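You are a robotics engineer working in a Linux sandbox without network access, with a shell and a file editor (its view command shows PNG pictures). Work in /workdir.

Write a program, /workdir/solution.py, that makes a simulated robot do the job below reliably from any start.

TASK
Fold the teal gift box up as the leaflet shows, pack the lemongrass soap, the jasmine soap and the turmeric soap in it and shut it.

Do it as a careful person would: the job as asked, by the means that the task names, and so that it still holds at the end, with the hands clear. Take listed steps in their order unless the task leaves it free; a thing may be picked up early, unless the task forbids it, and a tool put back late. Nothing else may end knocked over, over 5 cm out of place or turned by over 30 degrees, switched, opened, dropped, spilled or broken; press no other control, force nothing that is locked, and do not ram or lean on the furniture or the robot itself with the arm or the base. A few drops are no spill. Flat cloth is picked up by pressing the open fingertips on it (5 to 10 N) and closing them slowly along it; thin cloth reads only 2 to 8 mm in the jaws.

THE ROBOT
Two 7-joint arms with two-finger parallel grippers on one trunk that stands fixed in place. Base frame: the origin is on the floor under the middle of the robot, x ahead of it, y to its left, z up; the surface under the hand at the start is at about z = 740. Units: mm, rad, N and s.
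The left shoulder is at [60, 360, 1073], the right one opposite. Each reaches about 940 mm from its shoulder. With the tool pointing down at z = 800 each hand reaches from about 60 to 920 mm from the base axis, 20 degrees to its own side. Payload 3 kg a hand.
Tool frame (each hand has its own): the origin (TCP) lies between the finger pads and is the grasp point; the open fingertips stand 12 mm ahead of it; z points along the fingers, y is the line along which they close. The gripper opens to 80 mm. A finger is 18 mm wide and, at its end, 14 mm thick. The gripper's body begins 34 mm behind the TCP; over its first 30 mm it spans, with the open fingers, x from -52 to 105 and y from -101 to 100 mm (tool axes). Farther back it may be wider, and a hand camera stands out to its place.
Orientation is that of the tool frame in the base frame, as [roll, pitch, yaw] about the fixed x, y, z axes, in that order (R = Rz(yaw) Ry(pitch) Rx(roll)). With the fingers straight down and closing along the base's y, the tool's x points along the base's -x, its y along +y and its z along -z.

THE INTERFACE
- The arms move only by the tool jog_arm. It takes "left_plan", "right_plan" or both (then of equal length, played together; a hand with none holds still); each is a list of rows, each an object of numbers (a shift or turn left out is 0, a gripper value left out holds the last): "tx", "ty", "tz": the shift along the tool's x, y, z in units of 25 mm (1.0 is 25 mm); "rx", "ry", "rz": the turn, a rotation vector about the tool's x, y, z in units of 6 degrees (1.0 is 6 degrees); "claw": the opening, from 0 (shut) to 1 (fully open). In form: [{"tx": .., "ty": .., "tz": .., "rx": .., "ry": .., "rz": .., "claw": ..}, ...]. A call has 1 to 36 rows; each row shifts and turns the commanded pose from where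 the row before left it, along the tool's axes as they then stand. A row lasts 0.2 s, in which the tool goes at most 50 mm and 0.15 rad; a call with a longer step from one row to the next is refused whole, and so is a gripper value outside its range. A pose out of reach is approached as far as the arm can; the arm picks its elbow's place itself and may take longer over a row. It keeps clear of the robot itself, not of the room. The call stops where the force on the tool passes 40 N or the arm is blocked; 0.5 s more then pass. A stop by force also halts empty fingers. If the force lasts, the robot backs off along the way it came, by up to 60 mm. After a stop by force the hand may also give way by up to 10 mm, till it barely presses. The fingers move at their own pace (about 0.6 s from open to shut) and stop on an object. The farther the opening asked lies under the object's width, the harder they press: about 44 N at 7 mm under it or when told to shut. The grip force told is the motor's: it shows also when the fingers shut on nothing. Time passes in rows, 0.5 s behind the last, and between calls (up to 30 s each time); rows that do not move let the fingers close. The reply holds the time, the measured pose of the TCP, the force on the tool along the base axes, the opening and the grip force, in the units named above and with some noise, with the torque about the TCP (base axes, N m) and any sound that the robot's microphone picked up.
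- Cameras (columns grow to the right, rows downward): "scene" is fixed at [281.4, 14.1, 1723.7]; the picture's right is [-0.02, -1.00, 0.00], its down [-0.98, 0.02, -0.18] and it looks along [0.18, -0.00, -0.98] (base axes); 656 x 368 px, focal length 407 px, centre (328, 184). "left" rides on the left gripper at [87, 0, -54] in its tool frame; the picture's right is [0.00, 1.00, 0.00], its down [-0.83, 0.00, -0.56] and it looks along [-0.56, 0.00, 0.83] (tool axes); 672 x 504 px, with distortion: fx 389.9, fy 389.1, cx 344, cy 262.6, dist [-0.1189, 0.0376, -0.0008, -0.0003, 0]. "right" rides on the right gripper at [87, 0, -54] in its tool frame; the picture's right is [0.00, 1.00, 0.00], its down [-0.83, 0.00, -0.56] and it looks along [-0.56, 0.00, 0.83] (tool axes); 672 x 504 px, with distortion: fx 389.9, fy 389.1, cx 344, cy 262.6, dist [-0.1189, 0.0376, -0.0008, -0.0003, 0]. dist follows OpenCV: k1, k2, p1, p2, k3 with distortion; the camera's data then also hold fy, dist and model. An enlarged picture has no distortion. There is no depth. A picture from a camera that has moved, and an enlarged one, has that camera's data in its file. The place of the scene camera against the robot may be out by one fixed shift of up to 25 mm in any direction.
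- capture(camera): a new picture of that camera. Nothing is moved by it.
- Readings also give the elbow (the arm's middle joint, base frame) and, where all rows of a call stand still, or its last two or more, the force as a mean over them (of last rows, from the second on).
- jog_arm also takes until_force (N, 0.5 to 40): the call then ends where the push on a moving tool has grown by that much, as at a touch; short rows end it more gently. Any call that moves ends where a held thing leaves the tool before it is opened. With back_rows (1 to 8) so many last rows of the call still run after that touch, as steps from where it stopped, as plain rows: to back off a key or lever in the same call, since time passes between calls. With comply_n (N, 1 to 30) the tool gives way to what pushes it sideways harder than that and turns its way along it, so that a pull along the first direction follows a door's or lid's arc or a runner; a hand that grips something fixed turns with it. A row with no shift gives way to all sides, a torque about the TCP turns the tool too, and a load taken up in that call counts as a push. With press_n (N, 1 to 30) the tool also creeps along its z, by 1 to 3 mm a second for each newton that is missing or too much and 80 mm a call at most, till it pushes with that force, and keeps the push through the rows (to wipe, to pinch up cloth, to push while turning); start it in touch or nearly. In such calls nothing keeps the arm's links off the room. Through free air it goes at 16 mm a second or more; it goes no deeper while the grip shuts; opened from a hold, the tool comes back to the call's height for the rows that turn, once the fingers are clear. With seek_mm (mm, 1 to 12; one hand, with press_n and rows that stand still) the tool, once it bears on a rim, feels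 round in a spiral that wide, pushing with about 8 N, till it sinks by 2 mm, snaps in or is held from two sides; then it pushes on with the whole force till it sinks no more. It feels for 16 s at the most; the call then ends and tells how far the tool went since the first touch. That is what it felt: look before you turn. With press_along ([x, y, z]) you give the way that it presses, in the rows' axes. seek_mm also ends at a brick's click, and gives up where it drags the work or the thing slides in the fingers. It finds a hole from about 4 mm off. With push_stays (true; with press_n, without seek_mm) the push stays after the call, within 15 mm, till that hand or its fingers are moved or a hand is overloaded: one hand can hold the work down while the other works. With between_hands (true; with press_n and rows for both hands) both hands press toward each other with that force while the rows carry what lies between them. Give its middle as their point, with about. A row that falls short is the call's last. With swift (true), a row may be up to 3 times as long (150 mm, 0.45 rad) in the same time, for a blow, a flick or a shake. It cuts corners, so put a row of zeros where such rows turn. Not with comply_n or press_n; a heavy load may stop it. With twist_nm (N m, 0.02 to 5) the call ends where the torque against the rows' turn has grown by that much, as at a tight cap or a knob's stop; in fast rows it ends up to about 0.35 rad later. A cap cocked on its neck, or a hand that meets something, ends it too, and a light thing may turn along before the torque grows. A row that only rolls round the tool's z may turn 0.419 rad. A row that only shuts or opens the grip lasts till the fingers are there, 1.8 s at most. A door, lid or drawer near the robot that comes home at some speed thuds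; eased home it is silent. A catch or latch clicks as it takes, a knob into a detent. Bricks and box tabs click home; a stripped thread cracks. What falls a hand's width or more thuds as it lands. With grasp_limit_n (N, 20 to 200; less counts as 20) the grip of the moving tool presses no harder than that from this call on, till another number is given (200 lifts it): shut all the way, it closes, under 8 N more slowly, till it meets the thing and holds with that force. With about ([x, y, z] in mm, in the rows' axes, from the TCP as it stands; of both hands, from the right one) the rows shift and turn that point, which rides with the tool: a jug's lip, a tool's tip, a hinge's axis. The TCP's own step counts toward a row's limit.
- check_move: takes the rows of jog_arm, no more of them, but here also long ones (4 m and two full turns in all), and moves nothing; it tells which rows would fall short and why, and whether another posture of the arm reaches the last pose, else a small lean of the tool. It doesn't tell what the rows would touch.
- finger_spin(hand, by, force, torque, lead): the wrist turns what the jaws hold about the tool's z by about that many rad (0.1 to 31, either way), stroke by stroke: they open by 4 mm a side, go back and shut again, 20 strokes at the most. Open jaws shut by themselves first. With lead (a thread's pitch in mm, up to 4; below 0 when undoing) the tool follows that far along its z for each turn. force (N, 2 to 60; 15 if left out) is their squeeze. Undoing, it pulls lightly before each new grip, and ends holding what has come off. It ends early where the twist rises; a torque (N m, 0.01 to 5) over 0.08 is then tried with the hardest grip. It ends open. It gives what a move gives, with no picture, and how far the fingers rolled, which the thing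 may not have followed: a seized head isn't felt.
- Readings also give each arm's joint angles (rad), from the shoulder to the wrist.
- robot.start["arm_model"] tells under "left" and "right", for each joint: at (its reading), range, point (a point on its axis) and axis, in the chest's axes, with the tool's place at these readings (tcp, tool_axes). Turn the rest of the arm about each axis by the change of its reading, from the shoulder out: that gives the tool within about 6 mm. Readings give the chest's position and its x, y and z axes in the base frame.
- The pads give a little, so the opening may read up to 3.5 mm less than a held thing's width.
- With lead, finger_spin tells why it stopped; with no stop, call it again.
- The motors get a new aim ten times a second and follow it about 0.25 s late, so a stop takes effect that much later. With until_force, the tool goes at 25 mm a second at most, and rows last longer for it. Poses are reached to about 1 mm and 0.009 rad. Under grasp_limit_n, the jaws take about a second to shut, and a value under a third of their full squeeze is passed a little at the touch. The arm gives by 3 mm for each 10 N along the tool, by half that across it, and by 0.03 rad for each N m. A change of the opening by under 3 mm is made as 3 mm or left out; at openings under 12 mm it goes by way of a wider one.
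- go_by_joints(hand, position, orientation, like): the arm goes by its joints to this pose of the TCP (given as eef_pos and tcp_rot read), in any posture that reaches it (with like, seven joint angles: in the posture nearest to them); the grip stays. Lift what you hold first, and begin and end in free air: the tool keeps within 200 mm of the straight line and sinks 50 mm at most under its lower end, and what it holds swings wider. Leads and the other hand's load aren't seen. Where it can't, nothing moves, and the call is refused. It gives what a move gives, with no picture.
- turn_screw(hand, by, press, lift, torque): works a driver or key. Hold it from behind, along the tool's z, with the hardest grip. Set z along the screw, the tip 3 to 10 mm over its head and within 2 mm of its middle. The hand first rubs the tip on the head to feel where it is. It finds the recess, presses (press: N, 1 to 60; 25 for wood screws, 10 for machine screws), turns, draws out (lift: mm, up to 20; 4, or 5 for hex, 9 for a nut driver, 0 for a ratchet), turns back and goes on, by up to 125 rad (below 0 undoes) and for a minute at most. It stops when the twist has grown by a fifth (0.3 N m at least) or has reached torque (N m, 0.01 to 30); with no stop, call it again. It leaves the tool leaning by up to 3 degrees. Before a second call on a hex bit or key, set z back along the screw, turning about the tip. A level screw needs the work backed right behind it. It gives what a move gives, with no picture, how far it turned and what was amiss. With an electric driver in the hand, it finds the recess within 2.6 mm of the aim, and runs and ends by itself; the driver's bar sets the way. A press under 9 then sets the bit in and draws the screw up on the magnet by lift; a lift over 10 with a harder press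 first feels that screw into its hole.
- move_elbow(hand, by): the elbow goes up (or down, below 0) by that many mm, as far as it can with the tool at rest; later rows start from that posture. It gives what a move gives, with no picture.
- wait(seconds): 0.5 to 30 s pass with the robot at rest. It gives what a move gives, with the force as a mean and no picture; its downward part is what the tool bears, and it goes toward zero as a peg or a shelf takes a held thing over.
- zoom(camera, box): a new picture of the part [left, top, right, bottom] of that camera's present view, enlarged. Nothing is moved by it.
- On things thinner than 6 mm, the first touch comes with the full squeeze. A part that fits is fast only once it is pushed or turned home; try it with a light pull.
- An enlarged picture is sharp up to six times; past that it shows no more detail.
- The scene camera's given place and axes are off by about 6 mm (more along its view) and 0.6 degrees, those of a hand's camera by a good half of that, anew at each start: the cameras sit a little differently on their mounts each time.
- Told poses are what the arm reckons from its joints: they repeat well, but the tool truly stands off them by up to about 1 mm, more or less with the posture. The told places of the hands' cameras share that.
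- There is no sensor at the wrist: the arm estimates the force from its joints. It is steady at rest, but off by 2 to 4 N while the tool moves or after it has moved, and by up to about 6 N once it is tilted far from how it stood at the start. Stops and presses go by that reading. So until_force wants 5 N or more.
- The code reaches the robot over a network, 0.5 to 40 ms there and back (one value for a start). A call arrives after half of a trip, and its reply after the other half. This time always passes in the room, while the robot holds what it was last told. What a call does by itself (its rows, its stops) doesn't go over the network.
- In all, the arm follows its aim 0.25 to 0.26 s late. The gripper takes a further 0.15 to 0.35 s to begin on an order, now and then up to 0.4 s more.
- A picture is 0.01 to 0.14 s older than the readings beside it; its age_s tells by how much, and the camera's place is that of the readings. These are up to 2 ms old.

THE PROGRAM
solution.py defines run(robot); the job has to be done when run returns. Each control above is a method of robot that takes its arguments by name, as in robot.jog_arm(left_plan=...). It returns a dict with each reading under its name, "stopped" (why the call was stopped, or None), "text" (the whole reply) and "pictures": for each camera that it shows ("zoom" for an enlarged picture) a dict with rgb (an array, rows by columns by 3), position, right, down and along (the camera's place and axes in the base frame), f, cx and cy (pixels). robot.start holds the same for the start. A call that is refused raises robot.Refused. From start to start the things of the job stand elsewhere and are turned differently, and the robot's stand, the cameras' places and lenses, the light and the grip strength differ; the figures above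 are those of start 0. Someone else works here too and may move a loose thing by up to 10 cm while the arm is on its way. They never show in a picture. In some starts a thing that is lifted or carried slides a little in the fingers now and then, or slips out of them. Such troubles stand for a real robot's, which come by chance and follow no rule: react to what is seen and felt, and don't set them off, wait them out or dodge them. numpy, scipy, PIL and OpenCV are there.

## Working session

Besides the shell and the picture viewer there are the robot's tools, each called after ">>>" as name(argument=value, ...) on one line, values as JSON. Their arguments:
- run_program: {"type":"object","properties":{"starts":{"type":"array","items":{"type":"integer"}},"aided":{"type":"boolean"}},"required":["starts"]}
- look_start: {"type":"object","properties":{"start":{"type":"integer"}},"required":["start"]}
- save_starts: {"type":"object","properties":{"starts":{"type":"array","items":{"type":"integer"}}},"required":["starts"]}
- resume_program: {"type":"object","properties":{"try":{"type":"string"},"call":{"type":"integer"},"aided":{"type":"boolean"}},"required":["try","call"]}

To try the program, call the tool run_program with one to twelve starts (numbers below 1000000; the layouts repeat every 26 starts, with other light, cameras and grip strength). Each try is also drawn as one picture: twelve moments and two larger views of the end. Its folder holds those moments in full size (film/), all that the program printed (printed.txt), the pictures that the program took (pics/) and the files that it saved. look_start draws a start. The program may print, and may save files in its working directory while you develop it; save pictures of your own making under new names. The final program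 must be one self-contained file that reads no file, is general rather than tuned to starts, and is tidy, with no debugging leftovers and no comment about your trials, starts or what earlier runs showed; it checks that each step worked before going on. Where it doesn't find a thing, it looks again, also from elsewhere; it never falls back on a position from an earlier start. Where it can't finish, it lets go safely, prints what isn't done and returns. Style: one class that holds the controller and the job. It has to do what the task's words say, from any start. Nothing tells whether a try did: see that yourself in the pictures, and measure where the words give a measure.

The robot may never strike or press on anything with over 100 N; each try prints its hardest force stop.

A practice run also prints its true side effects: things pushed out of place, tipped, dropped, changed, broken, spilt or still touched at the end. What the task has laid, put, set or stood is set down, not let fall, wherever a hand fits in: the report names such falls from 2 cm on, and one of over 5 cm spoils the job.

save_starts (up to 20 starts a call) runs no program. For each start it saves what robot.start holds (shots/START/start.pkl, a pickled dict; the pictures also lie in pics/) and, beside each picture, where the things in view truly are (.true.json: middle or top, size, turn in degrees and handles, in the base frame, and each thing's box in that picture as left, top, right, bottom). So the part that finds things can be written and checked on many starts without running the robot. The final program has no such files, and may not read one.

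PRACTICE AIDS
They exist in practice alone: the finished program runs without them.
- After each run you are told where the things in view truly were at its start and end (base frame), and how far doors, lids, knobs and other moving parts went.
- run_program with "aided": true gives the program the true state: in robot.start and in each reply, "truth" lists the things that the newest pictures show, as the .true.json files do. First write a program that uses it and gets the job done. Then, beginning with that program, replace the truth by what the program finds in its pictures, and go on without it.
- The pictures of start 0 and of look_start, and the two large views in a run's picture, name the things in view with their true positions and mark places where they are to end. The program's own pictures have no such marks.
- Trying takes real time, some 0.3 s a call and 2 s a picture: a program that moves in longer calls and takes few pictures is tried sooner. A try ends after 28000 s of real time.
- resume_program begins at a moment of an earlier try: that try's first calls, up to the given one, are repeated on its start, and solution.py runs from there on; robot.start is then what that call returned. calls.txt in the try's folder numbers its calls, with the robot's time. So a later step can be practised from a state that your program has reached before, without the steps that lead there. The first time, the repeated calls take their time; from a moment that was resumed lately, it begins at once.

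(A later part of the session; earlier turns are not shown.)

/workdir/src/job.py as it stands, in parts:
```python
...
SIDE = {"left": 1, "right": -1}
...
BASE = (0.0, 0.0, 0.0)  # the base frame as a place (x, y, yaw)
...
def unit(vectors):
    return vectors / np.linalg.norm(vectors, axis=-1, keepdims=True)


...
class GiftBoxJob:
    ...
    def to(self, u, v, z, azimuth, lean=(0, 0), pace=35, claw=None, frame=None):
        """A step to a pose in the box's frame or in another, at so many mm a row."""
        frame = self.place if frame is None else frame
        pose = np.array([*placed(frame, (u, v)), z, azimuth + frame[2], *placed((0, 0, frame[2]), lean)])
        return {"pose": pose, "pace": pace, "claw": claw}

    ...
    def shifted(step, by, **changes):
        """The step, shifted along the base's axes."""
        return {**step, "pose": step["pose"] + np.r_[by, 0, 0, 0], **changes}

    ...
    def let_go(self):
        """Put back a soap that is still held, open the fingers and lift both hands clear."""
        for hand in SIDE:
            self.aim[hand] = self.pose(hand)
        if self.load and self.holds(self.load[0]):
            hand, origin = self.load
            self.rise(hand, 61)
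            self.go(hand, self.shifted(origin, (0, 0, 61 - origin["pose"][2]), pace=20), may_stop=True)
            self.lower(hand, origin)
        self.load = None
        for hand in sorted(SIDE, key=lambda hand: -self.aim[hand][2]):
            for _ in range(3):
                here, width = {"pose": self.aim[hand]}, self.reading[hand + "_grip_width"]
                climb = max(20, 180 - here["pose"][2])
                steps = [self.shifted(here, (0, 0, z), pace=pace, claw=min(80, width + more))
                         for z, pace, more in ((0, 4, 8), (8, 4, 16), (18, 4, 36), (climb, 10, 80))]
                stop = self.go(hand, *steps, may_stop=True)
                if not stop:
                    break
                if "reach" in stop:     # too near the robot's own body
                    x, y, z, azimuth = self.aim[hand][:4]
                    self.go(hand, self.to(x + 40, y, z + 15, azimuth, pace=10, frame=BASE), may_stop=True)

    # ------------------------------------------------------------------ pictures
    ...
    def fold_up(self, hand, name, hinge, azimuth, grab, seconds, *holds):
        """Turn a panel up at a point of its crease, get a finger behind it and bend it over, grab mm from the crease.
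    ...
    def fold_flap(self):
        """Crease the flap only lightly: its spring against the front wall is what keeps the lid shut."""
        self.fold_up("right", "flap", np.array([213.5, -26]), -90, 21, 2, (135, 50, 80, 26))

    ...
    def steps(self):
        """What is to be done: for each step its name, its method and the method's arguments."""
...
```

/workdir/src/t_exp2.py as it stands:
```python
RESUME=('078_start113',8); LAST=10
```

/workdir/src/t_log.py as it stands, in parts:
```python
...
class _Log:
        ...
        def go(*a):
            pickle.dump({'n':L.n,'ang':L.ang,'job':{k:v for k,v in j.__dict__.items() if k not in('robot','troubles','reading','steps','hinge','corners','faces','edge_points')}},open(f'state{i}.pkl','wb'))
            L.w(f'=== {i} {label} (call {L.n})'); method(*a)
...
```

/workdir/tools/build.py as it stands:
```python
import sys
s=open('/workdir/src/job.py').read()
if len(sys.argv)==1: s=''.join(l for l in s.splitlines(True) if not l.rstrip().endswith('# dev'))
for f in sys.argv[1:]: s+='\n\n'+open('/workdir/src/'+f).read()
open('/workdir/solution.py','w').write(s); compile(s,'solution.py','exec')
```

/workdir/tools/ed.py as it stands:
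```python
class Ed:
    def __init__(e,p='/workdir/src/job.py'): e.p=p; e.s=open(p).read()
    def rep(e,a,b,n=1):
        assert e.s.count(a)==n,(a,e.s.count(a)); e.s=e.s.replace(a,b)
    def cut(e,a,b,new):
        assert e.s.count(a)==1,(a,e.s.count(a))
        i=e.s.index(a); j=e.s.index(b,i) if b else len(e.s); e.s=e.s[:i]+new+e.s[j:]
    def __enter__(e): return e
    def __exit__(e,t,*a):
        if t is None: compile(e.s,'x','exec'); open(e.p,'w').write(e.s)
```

View /workdir/runs/081_start129/film.png

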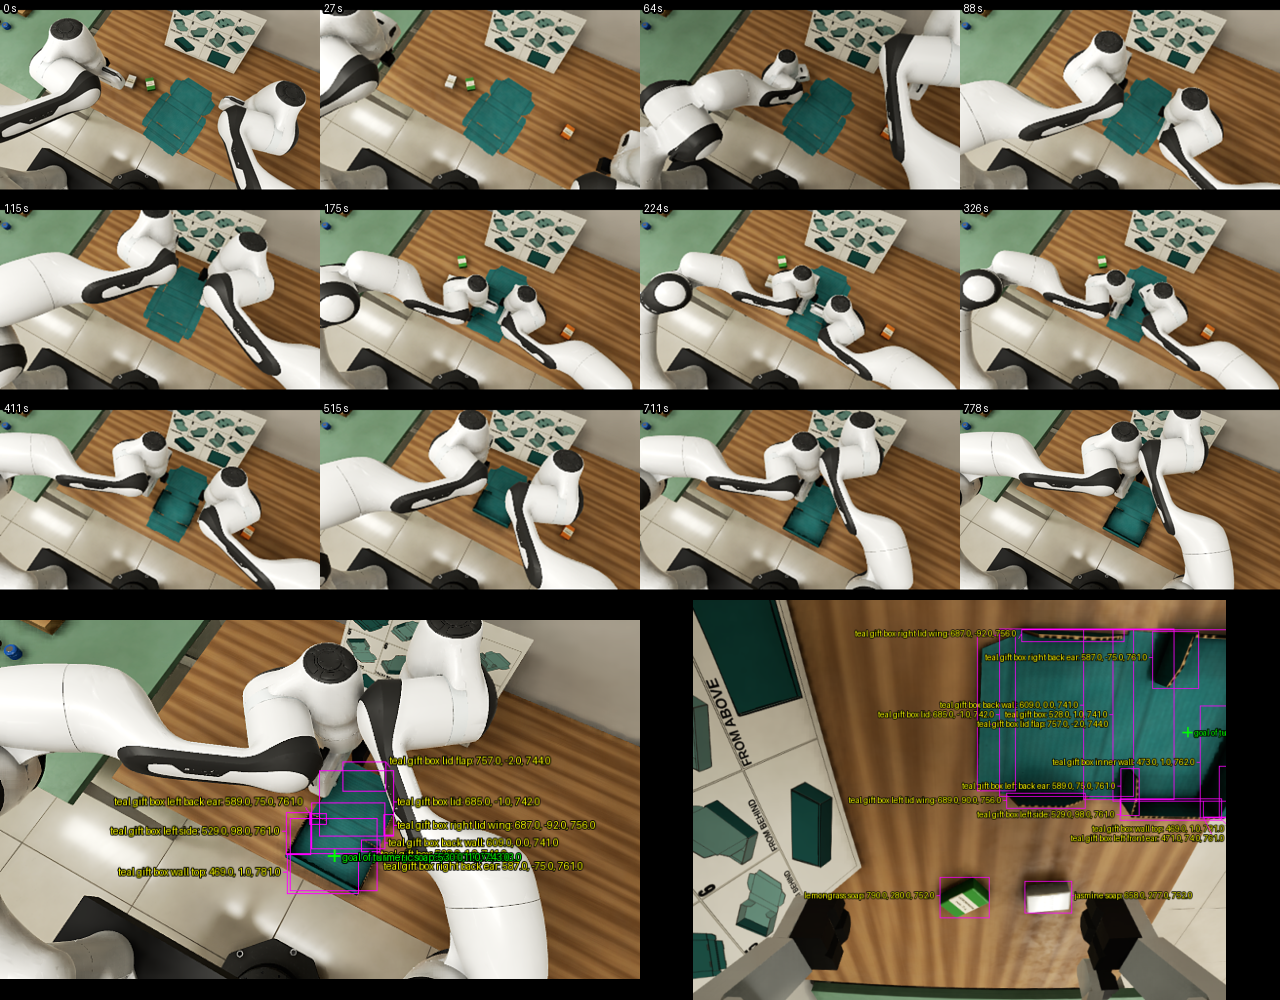

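```bash
cd /workdir && cat src/t_log.py; cat src/t_opt.py; cat tools/dry.py; ls tools src
```

```text
# ---- development logging (not part of the final program)
import pickle, sys, time, os
_SH={'right side':'RS','left side':'LS','right front ear':'RFE','left front ear':'LFE','right back ear':'RBE','left back ear':'LBE','front wall':'FW','wall top':'WT','inner wall':'IW','back wall':'BW','lid':'LID','right wing':'RW','left wing':'LW','flap':'FL'}
_PIV={'RS':(0,-96.5),'LS':(0,96.5),'FW':(-61.5,0),'BW':(61.5,0)}
_FLAT={'WT':((-100.5,0),'FW'),'IW':((-107.5,0),'FW WT'),'LID':((100.5,0),'BW'),'FL':((213.5,0),'BW LID'),'RW':((157.3,-91.85),'BW LID'),'LW':((157.3,91.85),'BW LID'),
      'RFE':((-58.3,-116.8),'RS'),'LFE':((-58.3,116.8),'LS'),'RBE':((58.2,-116.8),'RS'),'LBE':((58.2,116.8),'LS')}
def _f(x,n=1): return '['+' '.join(f'{a:.{n}f}' for a in x)+']'
class _Log:
    def __init__(s,robot,n0=0):
        s.r=robot; s.start=robot.start; s.Refused=robot.Refused; s.n=n0; s.ang={}; s.soap={}; s.tp=None; s.box=None; s.job=None; s.f=open('log.txt','w'); s.note(robot.start); s.last={}; s.clock=0
    def w(s,t): s.f.write(t+'\n'); s.f.flush()
    def note(s,r):
        A=[];B=[]; T=r.get('truth') or []
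        for t in T:
            n=t['name']
            if n=='teal gift box': s.box=t; A.append((0,0)); B.append(t['centre'][:2])
            elif 'now' in t: s.ang[_SH[n[14:].replace('lid wing','wing').replace('lid flap','flap')]]=t['now']
            elif 'soap' in n: s.soap[n.split()[0]]=t
        for t in T:
            if 'now' in t:
                k=_SH[t['name'][14:].replace('lid wing','wing').replace('lid flap','flap')]
                if k in _PIV: A.append(_PIV[k]); B.append(t['pivot'][:2])
                elif all(abs(s.ang.get(x,90))<2 for x in _FLAT[k][1].split()): A.append(_FLAT[k][0]); B.append(t['pivot'][:2])
        if len(A)>=3:
            A=np.array(A,float);B=np.array(B,float); a=A-A.mean(0); b=B-B.mean(0)
            y=np.degrees(np.arctan2((a[:,0]*b[:,1]-a[:,1]*b[:,0]).sum(),(a*b).sum())); s.tp=np.r_[B.mean(0)-placed((0,0,y),A.mean(0)),y]
        elif s.box: s.tp=np.r_[s.box['centre'][:2],s.box['yaw']+90]
    def where(s):
        f=sys._getframe(2); o=[]
        while f and len(o)<2:
            if f.f_code.co_name not in('move','go','<listcomp>','pause','look','call','wrapped','attempt'): o.append(f'{f.f_code.co_name}:{f.f_lineno}')
            f=f.f_back
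        return '<'.join(o)
    def err(s):
        j=s.job
        return '' if s.tp is None else 'err'+_f([*within(s.tp,j.place[:2]),wrap(j.place[2]-s.tp[2])])
    def __getattr__(s,name):
        def call(**kw):
            try: r=getattr(s.r,name)(**kw)
            except s.Refused as e: s.w(f'REFUSED {name} {s.where()} {e}'); s.n+=0; raise
            s.n+=1; s.note(r); j=s.job; s.clock=r.get('clock',s.clock)
            if name!='capture':
                keep=j.reading; j.reading=r; o=f"{s.n} {r['clock']:.0f}s {s.where()} "
                for h in SIDE:
                    if h+'_plan' in kw or name!='jog_arm':
                        p=j.pose(h); o+=f"{h[0].upper()}{_f([*within(j.place,p[:2]),p[2]])}a{p[3]:.0f} F{_f(r[h+'_wrist_force'],0)} w{r[h+'_grip_width']:.0f}/{r[h+'_grasp_force']:.0f} s{j.arm_shape(h,r[h+'_joint angles'])[2]:.0f}y{abs(r[h+'_elbow'][1]):.0f} "
                j.reading=keep
                ch={k:v for k,v in s.ang.items() if abs(v-s.last.get(k,0))>1.4}; s.last.update(ch)
                o+=s.err()+(f" t{s.box['tilt']}" if s.box and s.box['tilt'] else '')+' '+' '.join(f'{k}{v:.0f}' for k,v in ch.items())
                ex=[l for l in r['text'].split('\n') if l and not l.startswith(('left','right','clock','chest','stops so'))]
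                s.w(o+(' !! '+str(ex)[:260] if ex else '')+(' STOP '+r['stopped'][:110] if r['stopped'] else ''))
            return r
        return call
def _patch(name,after):
    orig=getattr(GiftBoxJob,name)
    def wrapped(self,*a,**k):
        r=orig(self,*a,**k); after(self,self.robot,r,*a,**k); return r
    setattr(GiftBoxJob,name,wrapped)
def _look(j,L,v,hand):
    v['n']=L.n; os.makedirs('views',exist_ok=True)
    pickle.dump(({k:x for k,x in v.items() if k not in('kind','teal','rgb')},j.pose(hand),j.reading[hand+'_grip_width'],L.tp,dict(L.ang),dict(L.soap),j.place,dict(j.angle),list(j.creased),j.mount,j.split),open(f'views/{L.n}.pkl','wb'))
_patch('look',_look)
_patch('fit_box',lambda j,L,r,views,**k:L.w(f"   fit {[v['n'] for v in views]} {r} {[(int(a),int(b)) for a,b in j.agreement]} {_f(j.place)} {L.err()} sp{_f(j.split)} "+' '.join(f"{_SH[n]}{j.angle[n]:.0f}/{L.ang.get(_SH[n],0):.0f}" for n in j.creased if abs(j.angle[n]-L.ang.get(_SH[n],-99))>2.5 or n==j.creased[-1])))
_patch('read_creases',lambda j,L,r,views,S:L.w("   read "+' '.join(f"{_SH[n]} {j.angle[n]:.0f}/{L.ang.get(_SH[n])}" for n in S[0])))
_patch('find_table',lambda j,L,r,views:L.w(f"   table edge {j.front_edge} room {j.room(0,110)} {j.room(0,240)} {j.room(0,620)}"))
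def _soap(j,L,r,views,n,near=None):
    t=L.soap.get(n); p=j.soaps[n] if r else None
    L.w(f"   soap {n} {[v['n'] for v in views]} {r} "+('EDGE ' if r and j.on_edge[n] else '')+(f"{_f(p)}" if r else '')+(f" err{_f([*(p[:2]-t['centre'][:2]),wrap(p[2]-t['yaw']+90,180)])} z{t['centre'][2]-740:.0f}" if r and t else ''))
_patch('find_soap',_soap)
_patch('cluttered',lambda j,L,r,views:r and L.w('   CLUTTERED'))
_patch('let_go',lambda j,L,r:L.w('   LET GO'))
RESUME=None; LAST=99
def run(robot):
    first=0
    if RESUME:
        st=pickle.load(open(f'/workdir/runs/{RESUME[0]}/state{RESUME[1]}.pkl','rb')); robot.start.setdefault('arm_model',st['job']['arm_model']); first=RESUME[-1]
    L=_Log(robot,st['n'] if RESUME else 0); j=GiftBoxJob(L); L.job=j
    if RESUME: j.__dict__.update({k:v for k,v in st['job'].items() if k not in('bend','locked','preload')}); L.ang={**st['ang'],**L.ang}; j.on_edge=j.on_edge or dict.fromkeys(j.soaps,False)
    steps=j.steps()[:LAST+1]; out=[]
    def wrap_step(i,label,method):
        def go(*a):
            pickle.dump({'n':L.n,'ang':L.ang,'job':{k:v for k,v in j.__dict__.items() if k not in('robot','troubles','reading','steps','hinge','corners','faces','edge_points')}},open(f'state{i}.pkl','wb'))
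            L.w(f'=== {i} {label} (call {L.n})'); method(*a)
        return go
    j.steps=lambda:[(s[0],wrap_step(i,s[0],s[1]),*s[2:]) for i,s in enumerate(steps)][first:]
    j.run(); L.w('=== end'); print(L.n,'calls',' '.join(f'{k}{v:.0f}' for k,v in L.ang.items()))

"""dry run: ideal arms, no vision; checks row limits and hand clearance"""
from off import *
import dev as D
from scipy.spatial.transform import Rotation as Rot
class Dry(Fake):
    Refused=type('Refused',(Exception,),{})
    def __init__(s,k):
        super().__init__(k); s.r=dict(s.start,stopped=None,text='heard: click, click'); s.worst={}; s.rows=0; s.calls=0
    def jog_arm(s,**kw):
        P={h:kw[h+'_plan'] for h in J.SIDE if h+'_plan' in kw}; n=len(next(iter(P.values()))); assert 1<=n<=36 and all(len(p)==n for p in P.values()); s.rows+=n; s.calls+=1
        f=sys._getframe(1)
        while f.f_code.co_name in('move','go','approach','rise','land','carry','together','lift_edge','hold'): f=f.f_back
        tag=f'{f.f_code.co_name}:{f.f_lineno}'
        for i in range(n):
            S=[]
            for h in J.SIDE:
                R=Rot.from_euler('xyz',s.r[h+'_tcp_rot']).as_matrix(); p=np.array(s.r[h+'_eef_pos'],float)
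                if h in P:
                    d=P[h][i]; t=25*np.array([d.get(k,0) for k in('tx','ty','tz')]); w=np.radians(6*np.array([d.get(k,0) for k in('rx','ry','rz')]))
                    assert np.linalg.norm(t)<=50 and np.linalg.norm(w)<=.15,(tag,t,w)
                    p=p+R@t; R=R@Rot.from_rotvec(w).as_matrix(); s.r[h+'_eef_pos']=p; s.r[h+'_tcp_rot']=Rot.from_matrix(R).as_euler('xyz')
                    if 'claw' in d:
                        s.r[h+'_grip_width']=80*d['claw']; s.r[h+'_grasp_force']=0
                        if d['claw']==0 and tag.startswith('push_tabs'): s.r[h+'_grip_width']=9
                        if d['claw']==0 and tag.startswith('grasp'): s.r[h+'_grip_width']=f.f_locals['span']; s.r[h+'_grasp_force']=20
                S.append((p+12.4*R[:,2]-[0,0,740],R,s.r[h+'_grip_width']))
            if np.linalg.norm(S[0][0]-S[1][0])<300:
                g=D.hand_gap(*S)
                if g[0]<s.worst.get(tag,(12,))[0]: s.worst[tag]=(round(g[0]),g[1])
        return dict(s.r)
    def wait(s,seconds): return dict(s.r)
    def go_by_joints(s,**k): return dict(s.r)
k=int(sys.argv[1]); R=Dry(k); G=J.GiftBoxJob
G.look=lambda s,h:None; G.fit_box=lambda s,*a,**k:True; G.cluttered=lambda s,v:False; G.find_soap=lambda s,*a:True; G.set_elbow=lambda *a:0; G.find_table=lambda *a:0; G.find_box=lambda *a:True; G.lies_packed=lambda *a:True
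def rc(s,v,S): s.creased+=[n for n in S[0] if n not in s.creased]
G.read_creases=rc
j=G(R); j.place=np.array(P[str(k)] if isinstance(P,dict) else P[k],float); j.front_edge=float(sys.argv[2]); ys=np.arange(-620,621,4.); j.far_edge=(ys,np.where(abs(ys)<210,j.front_edge+460,950))
for n,t in truth(k).items():
    if 'soap' in n: j.soaps[n.split()[0]]=np.array([*t['centre'][:2],t['yaw']-90.])
j.on_edge=dict.fromkeys(j.soaps,len(sys.argv)>3)
for n in ('put_aside','slide_box','drag_box'):
    def w(s,*a,f=getattr(G,n),n=n): f(s,*a); print(n,a[1] if n=='put_aside' else a[0].round(),s.soaps[a[1]].round() if n=='put_aside' else '')
    setattr(G,n,w)
j.run(); print(R.rows,R.calls,R.worst)
src:
job.py
job_075.py
job_078.py
job_080.py
job_081.py
job_v0.py
t_exp.py
t_exp2.py
t_log.py
t_opt.py
t_survey.py
t_x.py

tools:
__pycache__
base0.py
build.py
cal.py
chain.py
dev.py
dry.py
ed.py
edges.py
fittest.py
fk.py
geo.py
lay.py
lifts.sh
mont.py
off.py
poses.json
rect.py
soaptest.py
tr.sh
```

```bash
cd /workdir && cat > solution.py <<'E'
def run(robot):
    print(robot.start.get('text'))
    print({k:v for k,v in robot.start.items() if k not in('pictures','text','arm_model')})
    for h in ('left','right'):
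        for row in ({'tz':-1},{'ty':1},{'ty':-1},{'tx':1},{'tx':-1}):
            r=robot.check_move(**{h+'_plan':[row]}); print(h,row,r['text'][:420])
E
```

```text
(no output)
```

>>> resume_program(try="081_start129", call=312)

```text
start 129: the program ran to its end; ended at 706 s after 10 calls; force stops 0; side effects: none; picture: runs/082_start129/film.png
truly, at the start (base frame, mm): teal gift box middle [573.0, -23.0, 741.0], turned -99.0 degrees; lemongrass soap middle [693.0, 177.0, 752.0], turned 128.0 degrees; teal gift box inside top [574.0, -23.0, 743.0], turned -99.0 degrees; jasmine soap middle [658.0, 277.0, 752.0], turned 98.0 degrees; turmeric soap middle [687.0, -366.0, 752.0], turned 80.0 degrees; teal gift box right back ear middle [634.0, -150.0, 741.0], turned to 0.0 degrees (shut 90.0, open 0.0); teal gift box right lid wing middle [714.0, -153.0, 741.0], turned to 0.0 degrees (shut 90.0, open 0.0); teal gift box right side middle [555.0, -138.0, 741.0], turned to 0.0 degrees (shut 90.0, open 0.0); teal gift box right front ear middle [473.0, -125.0, 741.0], turned to 0.0 degrees (shut 90.0, open 0.0); teal gift box back wall middle [653.0, -36.0, 741.0], turned to -0.0 degrees (shut 90.0, open 0.0); teal gift box lid middle [728.0, -47.0, 741.0], turned to -0.0 degrees (shut 90.0, open 0.0); teal gift box lid flap middle [799.0, -58.0, 741.0], turned to 0.0 degrees (shut 90.0, open 0.0); teal gift box left front ear middle [509.0, 104.0, 741.0], turned to 0.0 degrees (shut 90.0, open 0.0); teal gift box left side middle [591.0, 92.0, 741.0], turned to 0.0 degrees (shut 90.0, open 0.0); teal gift box front wall middle [492.0, -10.0, 741.0], turned to -0.0 degrees (shut 90.0, open 0.0); teal gift box wall top middle [470.0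, -7.0, 741.0], turned to -0.0 degrees (shut 90.0, open 0.0)
truly, at the end (base frame, mm): teal gift box middle [528.0, 1.0, 741.0], turned -91.0 degrees; lemongrass soap middle [790.0, 280.0, 752.0], turned 128.0 degrees; teal gift box inside top [530.0, 1.0, 743.0], turned -91.0 degrees; jasmine soap middle [658.0, 277.0, 752.0], turned 98.0 degrees; teal gift box left lid wing middle [689.0, 90.0, 756.0], turned to 92.9 degrees (shut 90.0, open 0.0); teal gift box left back ear middle [589.0, 75.0, 761.0], turned to 85.4 degrees (shut 90.0, open 0.0); teal gift box lid middle [685.0, -1.0, 742.0], turned to 0.0 degrees (shut 90.0, open 0.0); teal gift box lid flap middle [757.0, -2.0, 744.0], turned to 8.6 degrees (shut 90.0, open 0.0); teal gift box back wall middle [609.0, 0.0, 741.0], turned to 0.0 degrees (shut 90.0, open 0.0); teal gift box right lid wing middle [687.0, -92.0, 756.0], turned to 93.9 degrees (shut 90.0, open 0.0); teal gift box left side middle [529.0, 98.0, 761.0], turned to 88.7 degrees (shut 90.0, open 0.0); teal gift box right back ear middle [587.0, -75.0, 761.0], turned to 85.6 degrees (shut 90.0, open 0.0); teal gift box wall top middle [469.0, 1.0, 781.0], turned to 84.0 degrees (shut 90.0, open 0.0); teal gift box left front ear middle [471.0, 74.0, 761.0], turned to 89.5 degrees (shut 90.0, open 0.0); teal gift box inner wall middle [473.0, 1.0, 762.0], turned to 94.9 degrees (shut 90.0, open 0.0); teal gift box right side middle [527.0, -96.0, 761.0], turned to 88.7 degrees (shut 90.0, open 0.0)
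truly, parts that move: teal gift box right back ear turns from 90 (shut) to 0 (open) degrees: 0 at the start, -25.3 to 146.2 on the way, 85.6 at the end; teal gift box right lid wing turns from 90 (shut) to 0 (open) degrees: 0 at the start, 0 to 157.9 on the way, 93.9 at the end; teal gift box right side turns from 90 (shut) to 0 (open) degrees: 0 at the start, 0 to 145 on the way, 88.7 at the end; teal gift box right front ear turns from 90 (shut) to 0 (open) degrees: 0 at the start, -25.4 to 145.4 on the way, 89.5 at the end; teal gift box back wall turns from 90 (shut) to 0 (open) degrees: -0 at the start, -0.1 to 0.4 on the way, 0 at the end; teal gift box lid turns from 90 (shut) to 0 (open) degrees: -0 at the start, -0 to 0.2 on the way, 0 at the end; teal gift box lid flap turns from 90 (shut) to 0 (open) degrees: 0 at the start, 0 to 27.7 on the way, 8.6 at the end; teal gift box left front ear turns from 90 (shut) to 0 (open) degrees: 0 at the start, -27.7 to 145.8 on the way, 89.5 at the end
0.02, -0.04]
left_grip_width: 79.6
left_grasp_force: 0.0
left_joint angles: [-0.483, 1.004, 1.199, 1.681, -0.92, 1.089, -0.63]
left_elbow: [346.0, 422.7, 1217.0]
right_eef_pos: [786.1, -27.4, 932.1]
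right_tcp_rot: [-3.13, -0.005, -1.574]
right_wrist_force: [-0.3, 0.0, -2.1]
right_ft_torque: [0.04, -0.09, 0.15]
right_grip_width: 80.0
right_grasp_force: 0.0
right_joint angles: [0.049, 1.33, 1.201, 0.691, -1.147, 1.525, -0.881]
right_elbow: [370.0, -268.0, 1118.9]
left joints allow a turn about the tool's z of: [3.142, -3.142]
chest position: [-0.1, 0.1, 1072.8]
chest axes: [[1.0, 0.0, 0.0], [0.0, 1.0, 0.0], [0.0, 0.0, 1.0]]
{'stopped': None, 'clock': 706.5, 'left_eef_pos': [663.7, 53.2, 923.8], 'left_tcp_rot': [-3.141, 0.136, 1.567], 'left_wrist_force': [-0.1, -0.5, -0.8], 'left_ft_torque': [0.05, 0.02, -0.04], 'left_grip_width': 79.6, 'left_grasp_force': 0.0, 'left_joint angles': [-0.483, 1.004, 1.199, 1.681, -0.92, 1.089, -0.63], 'left_elbow': [346.0, 422.7, 1217.0], 'right_eef_pos': [786.1, -27.4, 932.1], 'right_tcp_rot': [-3.13, -0.005, -1.574], 'right_wrist_force': [-0.3, 0.0, -2.1], 'right_ft_torque': [0.04, -0.09, 0.15], 'right_grip_width': 80.0, 'right_grasp_force': 0.0, 'right_joint angles': [0.049, 1.33, 1.201, 0.691, -1.147, 1.525, -0.881], 'right_elbow': [370.0, -268.0, 1118.9], "left joints allow a turn about the tool's z of": [3.142, -3.142], 'chest position': [-0.1, 0.1, 1072.8], 'chest axes': [[1.0, 0.0, 0.0], [0.0, 1.0, 0.0], [0.0, 0.0, 1.0]]}
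left {'tz': -1} every row is in reach
left {'ty': 1} every row is in reach
left {'ty': -1} every row is in reach
left {'tx': 1} every row is in reach
left {'tx': -1} left hand would fall short: row 1 (row 1: the arm would meet the other arm; short by 21.0 mm and 0.0 rad; no clear posture reaches the last pose from here; it does with the tool turned by [0.0, -0.262, 0.035] rad about the base axes)
right {'tz': -1} every row is in reach
right {'ty': 1} every row is in reach
right {'ty': -1} right hand would fall short: row 1 (row 1: the arm would meet the other arm; short by 22.0 mm and 0.0 rad; no clear posture reaches the last pose from here; it does with the tool turned by [0.0, -0.524, 0.0] rad about the base axes)
right {'tx': 1} every row is in reach
right {'tx': -1} right hand would fall short: row 1 (row 1: the arm would meet the other arm; short by 22.0 mm and 0.0 rad; no clear posture reaches the last pose from here; it does with the tool turned by [0.367, -0.367, 0.0] rad about the base axes)
```

```bash
cd /workdir && echo "LAST=10" > src/t_exp2.py; ./py tools/build.py t_log.py t_exp2.py; grep -h "table edge" runs/0[678]*/log.txt /dev/null | head -0; for k in runs/0[678]*_start*/log.txt; do s=$(echo $k | sed 's/.*start\([0-9]*\).*/\1/'); echo "$((s%26)) $(grep -m1 'table edge' $k)"; done | sort -n | awk '!a[$1]++'
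```

```text
0 
1    table edge 296.0 room 772.0 756.0 752.0
2    table edge 244.0 room 672.0 672.0 672.0
3    table edge 196.0 room 708.0 708.0 708.0
4    table edge 296.0 room 796.0 796.0 796.0
5 
6    table edge 196.0 room 692.0 692.0 692.0
7    table edge 244.0 room 720.0 684.0 648.0
8    table edge 292.0 room 748.0 748.0 696.0
9 
10 
11    table edge 236.0 room 736.0 732.0 728.0
12    table edge 296.0 room 752.0 752.0 752.0
13 
14    table edge 188.0 room 676.0 648.0 636.0
15    table edge 192.0 room 668.0 660.0 656.0
16    table edge 288.0 room 800.0 800.0 800.0
17    table edge 292.0 room 792.0 776.0 776.0
19    table edge 240.0 room 712.0 708.0 704.0
22    table edge 196.0 room 692.0 692.0 692.0
23    table edge 188.0 room 640.0 632.0 608.0
24    table edge 288.0 room 776.0 776.0 776.0
25    table edge 444.0 room 956.0 956.0 956.0
```

>>> run_program(starts=[129], aided=true)

```text
start 129: the program ran to its end; ended at 735 s after 363 calls; force stops 0; side effects: none; picture: runs/083_start129/film.png
truly, at the start (base frame, mm): teal gift box middle [573.0, -23.0, 741.0], turned -99.0 degrees; lemongrass soap middle [693.0, 177.0, 752.0], turned 128.0 degrees; teal gift box inside top [574.0, -23.0, 743.0], turned -99.0 degrees; jasmine soap middle [658.0, 277.0, 752.0], turned 98.0 degrees; turmeric soap middle [687.0, -366.0, 752.0], turned 80.0 degrees; teal gift box right back ear middle [634.0, -150.0, 741.0], turned to 0.0 degrees (shut 90.0, open 0.0); teal gift box right lid wing middle [714.0, -153.0, 741.0], turned to 0.0 degrees (shut 90.0, open 0.0); teal gift box right side middle [555.0, -138.0, 741.0], turned to 0.0 degrees (shut 90.0, open 0.0); teal gift box right front ear middle [473.0, -125.0, 741.0], turned to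 0.0 degrees (shut 90.0, open 0.0); teal gift box back wall middle [653.0, -36.0, 741.0], turned to -0.0 degrees (shut 90.0, open 0.0); teal gift box lid middle [728.0, -47.0, 741.0], turned to -0.0 degrees (shut 90.0, open 0.0); teal gift box lid flap middle [799.0, -58.0, 741.0], turned to 0.0 degrees (shut 90.0, open 0.0); teal gift box left front ear middle [509.0, 104.0, 741.0], turned to 0.0 degrees (shut 90.0, open 0.0); teal gift box left side middle [591.0, 92.0, 741.0], turned to 0.0 degrees (shut 90.0, open 0.0); teal gift box front wall middle [492.0, -10.0, 741.0], turned to -0.0 degrees (shut 90.0, open 0.0); teal gift box wall top middle [470.0, -7.0, 741.0], turned to -0.0 degrees (shut 90.0, open 0.0)
truly, at the end (base frame, mm): teal gift box middle [529.0, 0.0, 741.0], turned -90.0 degrees; lemongrass soap middle [791.0, 279.0, 752.0], turned 128.0 degrees; teal gift box inside top [531.0, 0.0, 743.0], turned -90.0 degrees; jasmine soap middle [658.0, 277.0, 752.0], turned 98.0 degrees; turmeric soap middle [687.0, -366.0, 752.0], turned 80.0 degrees; teal gift box left lid wing middle [689.0, 92.0, 756.0], turned to 92.3 degrees (shut 90.0, open 0.0); teal gift box left back ear middle [589.0, 75.0, 761.0], turned to 85.7 degrees (shut 90.0, open 0.0); teal gift box lid middle [686.0, 1.0, 742.0], turned to 0.0 degrees (shut 90.0, open 0.0); teal gift box back wall middle [610.0, 0.0, 741.0], turned to 0.0 degrees (shut 90.0, open 0.0); teal gift box left side middle [529.0, 97.0, 761.0], turned to 88.7 degrees (shut 90.0, open 0.0); teal gift box right back ear middle [590.0, -75.0, 761.0], turned to 85.1 degrees (shut 90.0, open 0.0); teal gift box lid flap middle [758.0, 1.0, 742.0], turned to 0.1 degrees (shut 90.0, open 0.0); teal gift box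 right lid wing middle [689.0, -91.0, 756.0], turned to 93.3 degrees (shut 90.0, open 0.0); teal gift box wall top middle [471.0, 0.0, 781.0], turned to 83.9 degrees (shut 90.0, open 0.0); teal gift box inner wall middle [474.0, 0.0, 762.0], turned to 94.9 degrees (shut 90.0, open 0.0); teal gift box right side middle [530.0, -97.0, 761.0], turned to 88.7 degrees (shut 90.0, open 0.0)
truly, parts that move: teal gift box right back ear turns from 90 (shut) to 0 (open) degrees: 0 at the start, -27.9 to 145.4 on the way, 85.1 at the end; teal gift box right lid wing turns from 90 (shut) to 0 (open) degrees: 0 at the start, 0 to 157 on the way, 93.3 at the end; teal gift box right side turns from 90 (shut) to 0 (open) degrees: 0 at the start, 0 to 146.2 on the way, 88.7 at the end; teal gift box right front ear turns from 90 (shut) to 0 (open) degrees: 0 at the start, -27.9 to 145.6 on the way, 89.5 at the end; teal gift box back wall turns from 90 (shut) to 0 (open) degrees: -0 at the start, -0.1 to 0.5 on the way, 0 at the end; teal gift box lid turns from 90 (shut) to 0 (open) degrees: -0 at the start, -0 to 0.3 on the way, 0 at the end; teal gift box lid flap turns from 90 (shut) to 0 (open) degrees: 0 at the start, 0 to 0.1 on the way, 0.1 at the end; teal gift box left front ear turns from 90 (shut) to 0 (open) degrees: 0 at the start, -27.9 to 145 on the way, 89.5 at the end
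Trying again: the right hand finds no footing
While arranging things: a pose is out of reach
While arranging things: a pose is out of reach
While arranging things: a pose is out of reach
While arranging things: stopped in row 5 (left hand): the arm was blocked (arm near the other arm); the commanded pose is now the measured one
While arranging things: a pose is out of reach
While arranging things: a pose is out of reach
Giving up: the box cannot be brought to where it is worked on. Not done: fold the flap
363 calls RBE85 RW93 RS89 RFE90 BW0 LID0 FL0 LFE90 LS89 FW89 WT84 LBE86 LW92 IW95
```

```bash
cd /workdir && grep -n "===\|table edge\|STOP\|!!" runs/083_start129/log.txt | cut -c1-200 | head -40; sed -n '/=== 10/,$p' runs/083_start129/log.txt | head -24 | cut -c1-330; cat tools/fk.py; sed -n 1,60p tools/dev.py
```

```text
1:=== 0 make room for the work (call 0)
5:   table edge 444.0 room 964.0 964.0 964.0
22:   table edge 444.0 room 956.0 956.0 956.0
69:=== 1 fold the left side (call 78)
88:=== 2 fold the right side (call 96)
107:=== 3 fold the left back ear (call 114)
122:=== 4 fold the left front ear (call 128)
137:=== 5 fold the right back ear (call 142)
152:=== 6 fold the right front ear (call 156)
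167:=== 7 lock the front wall (call 170)
195:199 445s push_tabs_home:1125<fold_front:1114 L[-51.8 57.7 8.1]a92 F[-0 -0 3] w19/13 s49y430 R[-50.2 -57.6 9.9]a-88 F[1 -0 -0] w21/0 s49y414 err[-3.1 -0.9 -0.7] t1 RS89 LS89 FW88 WT82 IW83 !! ['sto
196:200 448s push_tabs_home:1125<fold_front:1114 L[-53.6 58.1 8.6]a92 F[0 1 -1] w18/0 s49y430 R[-54.8 -57.4 8.8]a-89 F[2 0 -1] w18/0 s48y413 err[-3.6 -0.2 0.1] WT70 IW108 !! ['stopped in row 7 (left h
203:207 462s push_tabs_home:1132<fold_front:1114 L[-50.9 58.2 41.8]a91 F[-5 5 20] w0/24 s49y434 R[-58.5 -57.7 7.2]a-89 F[-0 -4 13] w9/31 s48y413 err[-0.5 -0.1 0.1] WT80 IW100 !! ['heard: click, click'
242:=== 8 fold the left wing (call 243)
263:=== 9 fold the right wing (call 263)
284:=== 10 fold the flap (call 283)
291:291 653s land:245<lift_edge:1003 R[261.6 -25.0 9.2]a-89 F[-1 -0 -0] w0/24 s62y251 err[-0.8 -0.8 -0.1]  !! ['the right forearm leant on something, up to 20 N', 'stopped in row 2 (right hand): the a
292:292 658s let_go:324<crease:1169 R[262.0 -26.4 180.0]a-89 F[-0 1 -2] w80/0 s58y272 err[-0.8 0.1 -0.3]  !! ['the right forearm leant on something, up to 6 N']
332:328 697s stand_back:302<overview:582 L[135.4 48.7 200.8]a90 F[-0 -0 0] w80/0 s50y419 R[256.9 -25.7 270.2]a-89 F[-0 0 -1] w80/0 s-110y229 err[-0.8 0.0 -0.3]  !! ['stopped in row 5 (left hand): the 
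372:=== end
=== 10 fold the flap (call 283)
284 641s approach:233<hold:986 L[135.4 50.1 109.2]a90 F[0 -0 -1] w80/0 s52y419 err[0.3 -0.7 -0.0] 
285 642s approach:238<hold:986 L[134.5 49.8 74.5]a90 F[-0 0 -1] w80/0 s52y415 err[0.3 -0.7 -0.0] 
   fit [286, 287] True [(133, 134), (173, 177)] [528.5 -0.2 0.1] err[0.3 -0.5 -0.1] sp[0.4 0.2] WT77/84 IW92/95 RW91/93
288 648s land:245<hold:988 L[134.6 49.7 4.0]a90 F[-4 3 16] w80/0 s51y403 err[0.3 -0.5 -0.1] 
289 650s approach:233<lift_edge:1002 R[262.1 -27.4 74.8]a-90 F[-0 0 -2] w0/24 s53y273 err[-0.1 -0.3 0.0] 
290 652s approach:238<lift_edge:1002 R[262.6 -26.6 10.2]a-90 F[-0 -1 1] w0/24 s57y252 err[-0.2 0.0 0.0] 
291 653s land:245<lift_edge:1003 R[261.6 -25.0 9.2]a-89 F[-1 -0 -0] w0/24 s62y251 err[-0.8 -0.8 -0.1]  !! ['the right forearm leant on something, up to 20 N', 'stopped in row 2 (right hand): the arm was blocked (forearm on the other arm); the commanded pose is now the measured one'] STOP stopped in row 2 (right hand): the arm wa
292 658s let_go:324<crease:1169 R[262.0 -26.4 180.0]a-89 F[-0 1 -2] w80/0 s58y272 err[-0.8 0.1 -0.3]  !! ['the right forearm leant on something, up to 6 N']
293 663s let_go:324<crease:1169 L[135.9 49.3 176.7]a90 F[-0 -0 -1] w80/0 s51y420 err[-0.8 0.0 -0.3] 
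294 664s let_go:329<crease:1169 L[135.8 49.1 176.5]a90 F[-0 -0 -1] w80/0 s51y420 err[-0.8 0.0 -0.3] 
295 665s let_go:324<crease:1169 L[135.8 49.1 176.5]a90 F[-0 -0 -1] w80/0 s51y420 err[-0.8 0.0 -0.3] 
296 666s let_go:329<crease:1169 L[135.8 49.1 176.5]a90 F[-0 -0 -1] w80/0 s51y420 err[-0.8 0.0 -0.3] 
297 667s let_go:324<crease:1169 L[135.8 49.1 176.5]a90 F[-0 -0 -0] w80/0 s51y420 err[-0.8 0.0 -0.3] 
298 667s let_go:329<crease:1169 L[135.8 49.1 176.5]a90 F[-0 -0 -1] w80/0 s51y420 err[-0.8 0.0 -0.3] 
   LET GO
299 668s stand_back:302<overview:582 L[136.0 49.1 177.9]a90 F[-0 -0 -1] w80/0 s51y420 R[262.0 -26.0 184.0]a-89 F[0 -1 -2] w80/0 s58y271 err[-0.8 0.0 -0.3] 
300 670s let_go:324<settle:969 R[262.5 -25.4 203.2]a-89 F[0 0 -3] w80/0 s57y262 err[-0.8 0.0 -0.3] 
301 671s let_go:324<settle:969 L[135.9 49.2 182.5]a90 F[-0 1 0] w80/0 s51y420 err[-0.8 0.0 -0.3] 
302 672s let_go:329<settle:969 L[135.8 49.1 182.3]a90 F[0 1 0] w80/0 s51y420 err[-0.8 0.0 -0.3] 
303 673s let_go:324<settle:969 L[135.8 49.1 182.4]a90 F[0 1 0] w80/0 s51y420 err[-0.8 0.0 -0.3] 
304 673s let_go:329<settle:969 L[135.8 49.1 182.4]a90 F[0 1 0] w80/0 s51y420 err[-0.8 0.0 -0.3] 
305 674s let_go:324<settle:969 L[135.8 49.1 182.3]a90 F[-0 1 0] w80/0 s51y420 err[-0.8 0.0 -0.3] 
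306 675s let_go:329<settle:969 L[135.8 49.1 182.3]a90 F[0 1 0] w80/0 s51y420 err[-0.8 0.0 -0.3] 
import pickle,numpy as np
from scipy.spatial.transform import Rotation as Rot
M=pickle.load(open('/workdir/shots/0/start.pkl','rb'))['arm_model']
def fk(h,q):
    m=M[h]; R=np.eye(3); t=np.zeros(3); out=[]
    for p,ax,at,a in zip(np.array(m['point']),np.array(m['axis']),m['at'],q):
        out.append((R@p+t+[0,0,1073],R@ax))
        S=Rot.from_rotvec(ax/np.linalg.norm(ax)*(a-at)).as_matrix()
        t=t+R@(p-S@p); R=R@S
    return out,R@np.array(m['tcp'])+t+[0,0,1073],R@np.array(m['tool_axes']).T
def swivel(h,q):
    o,_,_=fk(h,q); S,E,W=o[0][0],o[3][0],o[4][0]; a=(W-S)/np.linalg.norm(W-S); e=E-S-a*((E-S)@a); up=np.array([0,0,1.])-a*a[2]; up/=np.linalg.norm(up)
    out=np.cross(a,up)*(1 if h=='right' else -1); return np.degrees(np.arctan2(e@out,e@up))
def ik(h,p,R,sw,q0):
    from scipy.optimize import least_squares
    def f(q):
        _,a,S=fk(h,q); return np.r_[a-p,200*Rot.from_matrix(S@R.T).as_rotvec(),swivel(h,q)-sw]
    lo,hi=np.array(M[h]['range']).T
    r=least_squares(f,np.clip(q0,lo+.01,hi-.01),bounds=(lo,hi)); return r.x,r.cost
if __name__=='__main__':
    for h,q in (('left',[0.276, 0.469, 0.421, 2.538, 1.061, -0.021, -1.826]),('right',[0.621, 0.23, 0.065, 2.571, -0.042, 0.342, 0.557])):
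        o,p,R=fk(h,q); print(h,p.round(),swivel(h,q),[a.round().tolist() for a,b in o[3:]])
    print(M['left']['range'])
    for x in (400,500):
      for h,y in (('right',-50),('left',50)):
        q=np.array(M[h]['at'])
        for sw in (0,20,40,60):
            q,c=ik(h,np.array([x,y,760.]),np.diag([-1.,1,-1]),sw,q); o,_,_=fk(h,q); print(h,x,sw,q.round(2),round(c,3),o[3][0].round(),o[4][0].round())
import numpy as np, os, sys, time, pickle
from scipy.spatial.transform import Rotation as Rot
import fk as FK
D=np.diag([-1.,1,-1])
def RY(a): return Rot.from_euler('y',a,degrees=True).as_matrix()
def RZ(a): return Rot.from_euler('z',a,degrees=True).as_matrix()
def RX(a): return Rot.from_euler('x',a,degrees=True).as_matrix()
def sd(a): return np.sin(np.radians(a))
def cd(a): return np.cos(np.radians(a))
TIP=12.4
SHORT={'right side':'RS','left side':'LS','right front ear':'RFE','left front ear':'LFE','right back ear':'RBE','left back ear':'LBE','front wall':'FW','wall top':'WT','inner wall':'IW','back wall':'BW','lid':'LID','right lid wing':'RW','left lid wing':'LW','lid flap':'FL'}
class Dev:
    """poses are of the fingertip middle, in the box frame (u back, v left, z over table)"""
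    strict=True; carrying=False
    def __init__(s,robot):
        s.robot=robot; s.r=robot.start; s.cmd={}; s.ang={}; s.box=None; s.soap={}
        s.sync('left'); s.sync('right'); s.note(s.r); s.fix()
    def note(s,r):
        s.seen=set()
        for t in r.get('truth',[]):
            n=t['name']
            if n=='teal gift box': s.box=t
            elif 'now' in t: s.ang[SHORT[n[14:]]]=t['now']; s.seen.add(SHORT[n[14:]])
            elif 'soap' in n: s.soap[n.split()[0]]=t
    def fix(s,o=None,yaw=None):
        s.o=np.array([*(o if o is not None else s.box['centre'][:2]),740.]); s.yaw=s.box['yaw']+90 if yaw is None else yaw; s.B=RZ(s.yaw)
    def meas(s,h):
        R=Rot.from_euler('xyz',s.r[h+'_tcp_rot']).as_matrix(); return np.array(s.r[h+'_eef_pos'],float),R
    def sync(s,h): s.cmd[h]=s.meas(h)
    def tip(s,h,cmd=False):
        p,R=s.cmd[h] if cmd else s.meas(h); return s.B.T@(p+TIP*R[:,2]-s.o)
    def ori(s,h): return s.B.T@s.cmd[h][1]
    def W(s,p,R):
        R=s.B@R; return s.o+s.B@np.array(p,float)-TIP*R[:,2],R
    def plan(s,h,wps,step,ang=0.14):
        out=[]; p0,R0=s.cmd[h]
        for w in wps:
            if isinstance(w,dict):
                out.append((p0,R0,w.get('claw'))); continue
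            p1,R1=s.W(w[0],w[1]); claw=w[2] if len(w)>2 else None
            rv=Rot.from_matrix(R0.T@R1).as_rotvec()
            n=int(max(1,np.ceil(np.linalg.norm(p1-p0)/(w[3] if len(w)>3 else step)-1e-6),np.ceil(np.linalg.norm(rv)/ang)))
            t0=p0+TIP*R0[:,2]; t1=p1+TIP*R1[:,2]
            for i in range(1,n+1):
                R=R0@Rot.from_rotvec(rv*i/n).as_matrix(); out.append((t0+(t1-t0)*i/n-TIP*R[:,2],R,claw))
            p0,R0=p1,R1
        return out
    def go(s,left=None,right=None,step=35,**kw):
        P={h:s.plan(h,w,step) for h,w in (('left',left),('right',right)) if w}
        n=max(len(p) for p in P.values())
        for h in P: P[h]+=[(P[h][-1][0],P[h][-1][1],None)]*(n-len(P[h]))
        a=-36
        while a+36<n:
            a+=36
            args={}; before=dict(s.cmd)
            for h in P:
                rows=[]; p0,R0=s.cmd[h]
                for p,R,c in P[h][a:a+36]:
                    t=R0.T@(p-p0)/25; w=np.degrees(Rot.from_matrix(R0.T@R).as_rotvec())/6
                    d={k:float(x) for k,x in zip(('tx','ty','tz','rx','ry','rz'),[*t,*w]) if abs(x)>1e-7}
```

```bash
cd /workdir && cat > /tmp/e.py <<'E'
from ed import Ed
with Ed() as e:
    e.rep('''self.fold_up("right", "flap", np.array([213.5, -26]), -90, 21, 2, (135, 50, 80, 26))''',
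          '''self.fold_up("left", "flap", np.array([213.5, 26]), 90, 21, 2, (135, -50, 80, 26))''')
    e.rep('''open the fingers and lift both hands clear."""''','''open the fingers and take both hands up and apart."""''')
    e.rep('''                climb = max(20, 180 - here["pose"][2])
''','''                climb, aside = max(20, 180 - here["pose"][2]), max(0, 150 - SIDE[hand] * here["pose"][1])
''')
    e.rep('''                stop = self.go(hand, *steps, may_stop=True)
                if not stop:
                    break
                if "reach" in stop:     # too near the robot's own body
                    x, y, z, azimuth = self.aim[hand][:4]
                    self.go(hand, self.to(x + 40, y, z + 15, azimuth, pace=10, frame=BASE), may_stop=True)
''','''                stop = self.go(hand, *steps, self.shifted(steps[-1], (0, SIDE[hand] * aside, 0), pace=20), may_stop=True)
                if not stop:
                    break
                if "reach" in stop or "other arm" in stop:     # too near a part of the robot itself
                    point, (z, azimuth) = self.aim[hand][:2], self.aim[hand][2:4]
                    point = point + 40 * unit((550, SIDE[hand] * 300) - point)
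                    self.go(hand, self.to(*point, z + 15, azimuth, pace=10, frame=BASE), may_stop=True)
''')
E
./py /tmp/e.py; ./py tools/dry.py 25 444 | tail -4; echo "RESUME=('083_start129',10)" > src/t_exp2.py; ./py tools/build.py t_log.py t_exp2.py
```

```text
slide_box [626.   0.   0.] 
drag_box [524.   0.   0.] 
The box is folded, packed and shut.
2736 280 {'fold_up:1044': (4, 'bump/body'), 'fold_up:1046': (4, 'body/bump'), 'fold_ear:1065': (8, 'body/bump'), 'fold_up:1040': (8, 'bump/body'), 'fold_up:1041': (9, 'bump/body'), 'close_lid:1279': (8, 'body/bump'), 'close_lid:1280': (8, 'bump/body')}
```

>>> resume_program(try="083_start129", call=283, aided=true)

```text
start 129: the program ran to its end; ended at 1267 s after 305 calls; force stops 6, the hardest at 49 N; side effects: none; picture: runs/084_start129/film.png
truly, at the start (base frame, mm): teal gift box middle [573.0, -23.0, 741.0], turned -99.0 degrees; lemongrass soap middle [693.0, 177.0, 752.0], turned 128.0 degrees; teal gift box inside top [574.0, -23.0, 743.0], turned -99.0 degrees; jasmine soap middle [658.0, 277.0, 752.0], turned 98.0 degrees; turmeric soap middle [687.0, -366.0, 752.0], turned 80.0 degrees; teal gift box right back ear middle [634.0, -150.0, 741.0], turned to 0.0 degrees (shut 90.0, open 0.0); teal gift box right lid wing middle [714.0, -153.0, 741.0], turned to 0.0 degrees (shut 90.0, open 0.0); teal gift box right side middle [555.0, -138.0, 741.0], turned to 0.0 degrees (shut 90.0, open 0.0); teal gift box right front ear middle [473.0, -125.0, 741.0], turned to 0.0 degrees (shut 90.0, open 0.0); teal gift box back wall middle [653.0, -36.0, 741.0], turned to -0.0 degrees (shut 90.0, open 0.0); teal gift box lid middle [728.0, -47.0, 741.0], turned to -0.0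 degrees (shut 90.0, open 0.0); teal gift box lid flap middle [799.0, -58.0, 741.0], turned to 0.0 degrees (shut 90.0, open 0.0); teal gift box left front ear middle [509.0, 104.0, 741.0], turned to 0.0 degrees (shut 90.0, open 0.0); teal gift box left side middle [591.0, 92.0, 741.0], turned to 0.0 degrees (shut 90.0, open 0.0); teal gift box front wall middle [492.0, -10.0, 741.0], turned to -0.0 degrees (shut 90.0, open 0.0); teal gift box wall top middle [470.0, -7.0, 741.0], turned to -0.0 degrees (shut 90.0, open 0.0)
truly, at the end (base frame, mm): teal gift box middle [533.0, -1.0, 741.0], turned -92.0 degrees; lemongrass soap middle [534.0, -3.0, 755.0], turned 90.0 degrees; teal gift box inside top [535.0, -1.0, 743.0], turned -92.0 degrees; jasmine soap middle [560.0, 51.0, 755.0], turned 92.0 degrees; turmeric soap middle [534.0, -54.0, 755.0], turned 89.0 degrees; teal gift box right lid wing middle [654.0, -97.0, 819.0], turned to 90.0 degrees (shut 90.0, open 0.0); teal gift box left lid wing middle [659.0, 87.0, 819.0], turned to 92.3 degrees (shut 90.0, open 0.0); teal gift box right side middle [530.0, -98.0, 761.0], turned to 88.7 degrees (shut 90.0, open 0.0); teal gift box left side middle [536.0, 96.0, 761.0], turned to 88.7 degrees (shut 90.0, open 0.0); teal gift box left front ear middle [477.0, 73.0, 761.0], turned to 89.5 degrees (shut 90.0, open 0.0); teal gift box right back ear middle [591.0, -78.0, 761.0], turned to 85.3 degrees (shut 90.0, open 0.0); teal gift box left back ear middle [596.0, 72.0, 761.0], turned to 84.3 degrees (shut 90.0, open 0.0); teal gift box wall top middle [474.0, 0.0, 781.0], turned to 84.2 degrees (shut 90.0, open 0.0); teal gift box lid flap middle [704.0, -6.0, 860.0], turned to 55.0 degrees (shut 90.0, open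 0.0); teal gift box lid middle [664.0, -5.0, 807.0], turned to -0.7 degrees (shut 90.0, open 0.0); teal gift box inner wall middle [478.0, 0.0, 762.0], turned to 94.7 degrees (shut 90.0, open 0.0)
truly, parts that move: teal gift box right back ear turns from 90 (shut) to 0 (open) degrees: 0 at the start, -27.9 to 145.4 on the way, 85.3 at the end; teal gift box right lid wing turns from 90 (shut) to 0 (open) degrees: 0 at the start, 0 to 157 on the way, 90 at the end; teal gift box right side turns from 90 (shut) to 0 (open) degrees: 0 at the start, 0 to 146.2 on the way, 88.7 at the end; teal gift box right front ear turns from 90 (shut) to 0 (open) degrees: 0 at the start, -27.9 to 145.6 on the way, 89.5 at the end; teal gift box back wall turns from 90 (shut) to 0 (open) degrees: -0 at the start, -0.1 to 45.7 on the way, 43.6 at the end; teal gift box lid turns from 90 (shut) to 0 (open) degrees: -0 at the start, -0.8 to 5.1 on the way, -0.7 at the end; teal gift box lid flap turns from 90 (shut) to 0 (open) degrees: 0 at the start, 0 to 100 on the way, 55 at the end; teal gift box left front ear turns from 90 (shut) to 0 (open) degrees: 0 at the start, -27.9 to 145 on the way, 89.5 at the end
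Trying again: a pose is out of reach
Trying again: a pose is out of reach
While arranging things: the left hand finds no footing
While arranging things: the left hand finds no footing
While arranging things: the left hand finds no footing
While arranging things: the left hand finds no footing
While arranging things: the left hand finds no footing
While arranging things: the left hand finds no footing
Giving up: the box cannot be brought to where it is worked on. Not done: shut the lid
588 calls RBE85 RW90 RS89 RFE90 BW44 LID-1 FL55 LFE90 LS89 FW89 WT84 LBE84 LW92 IW95
```

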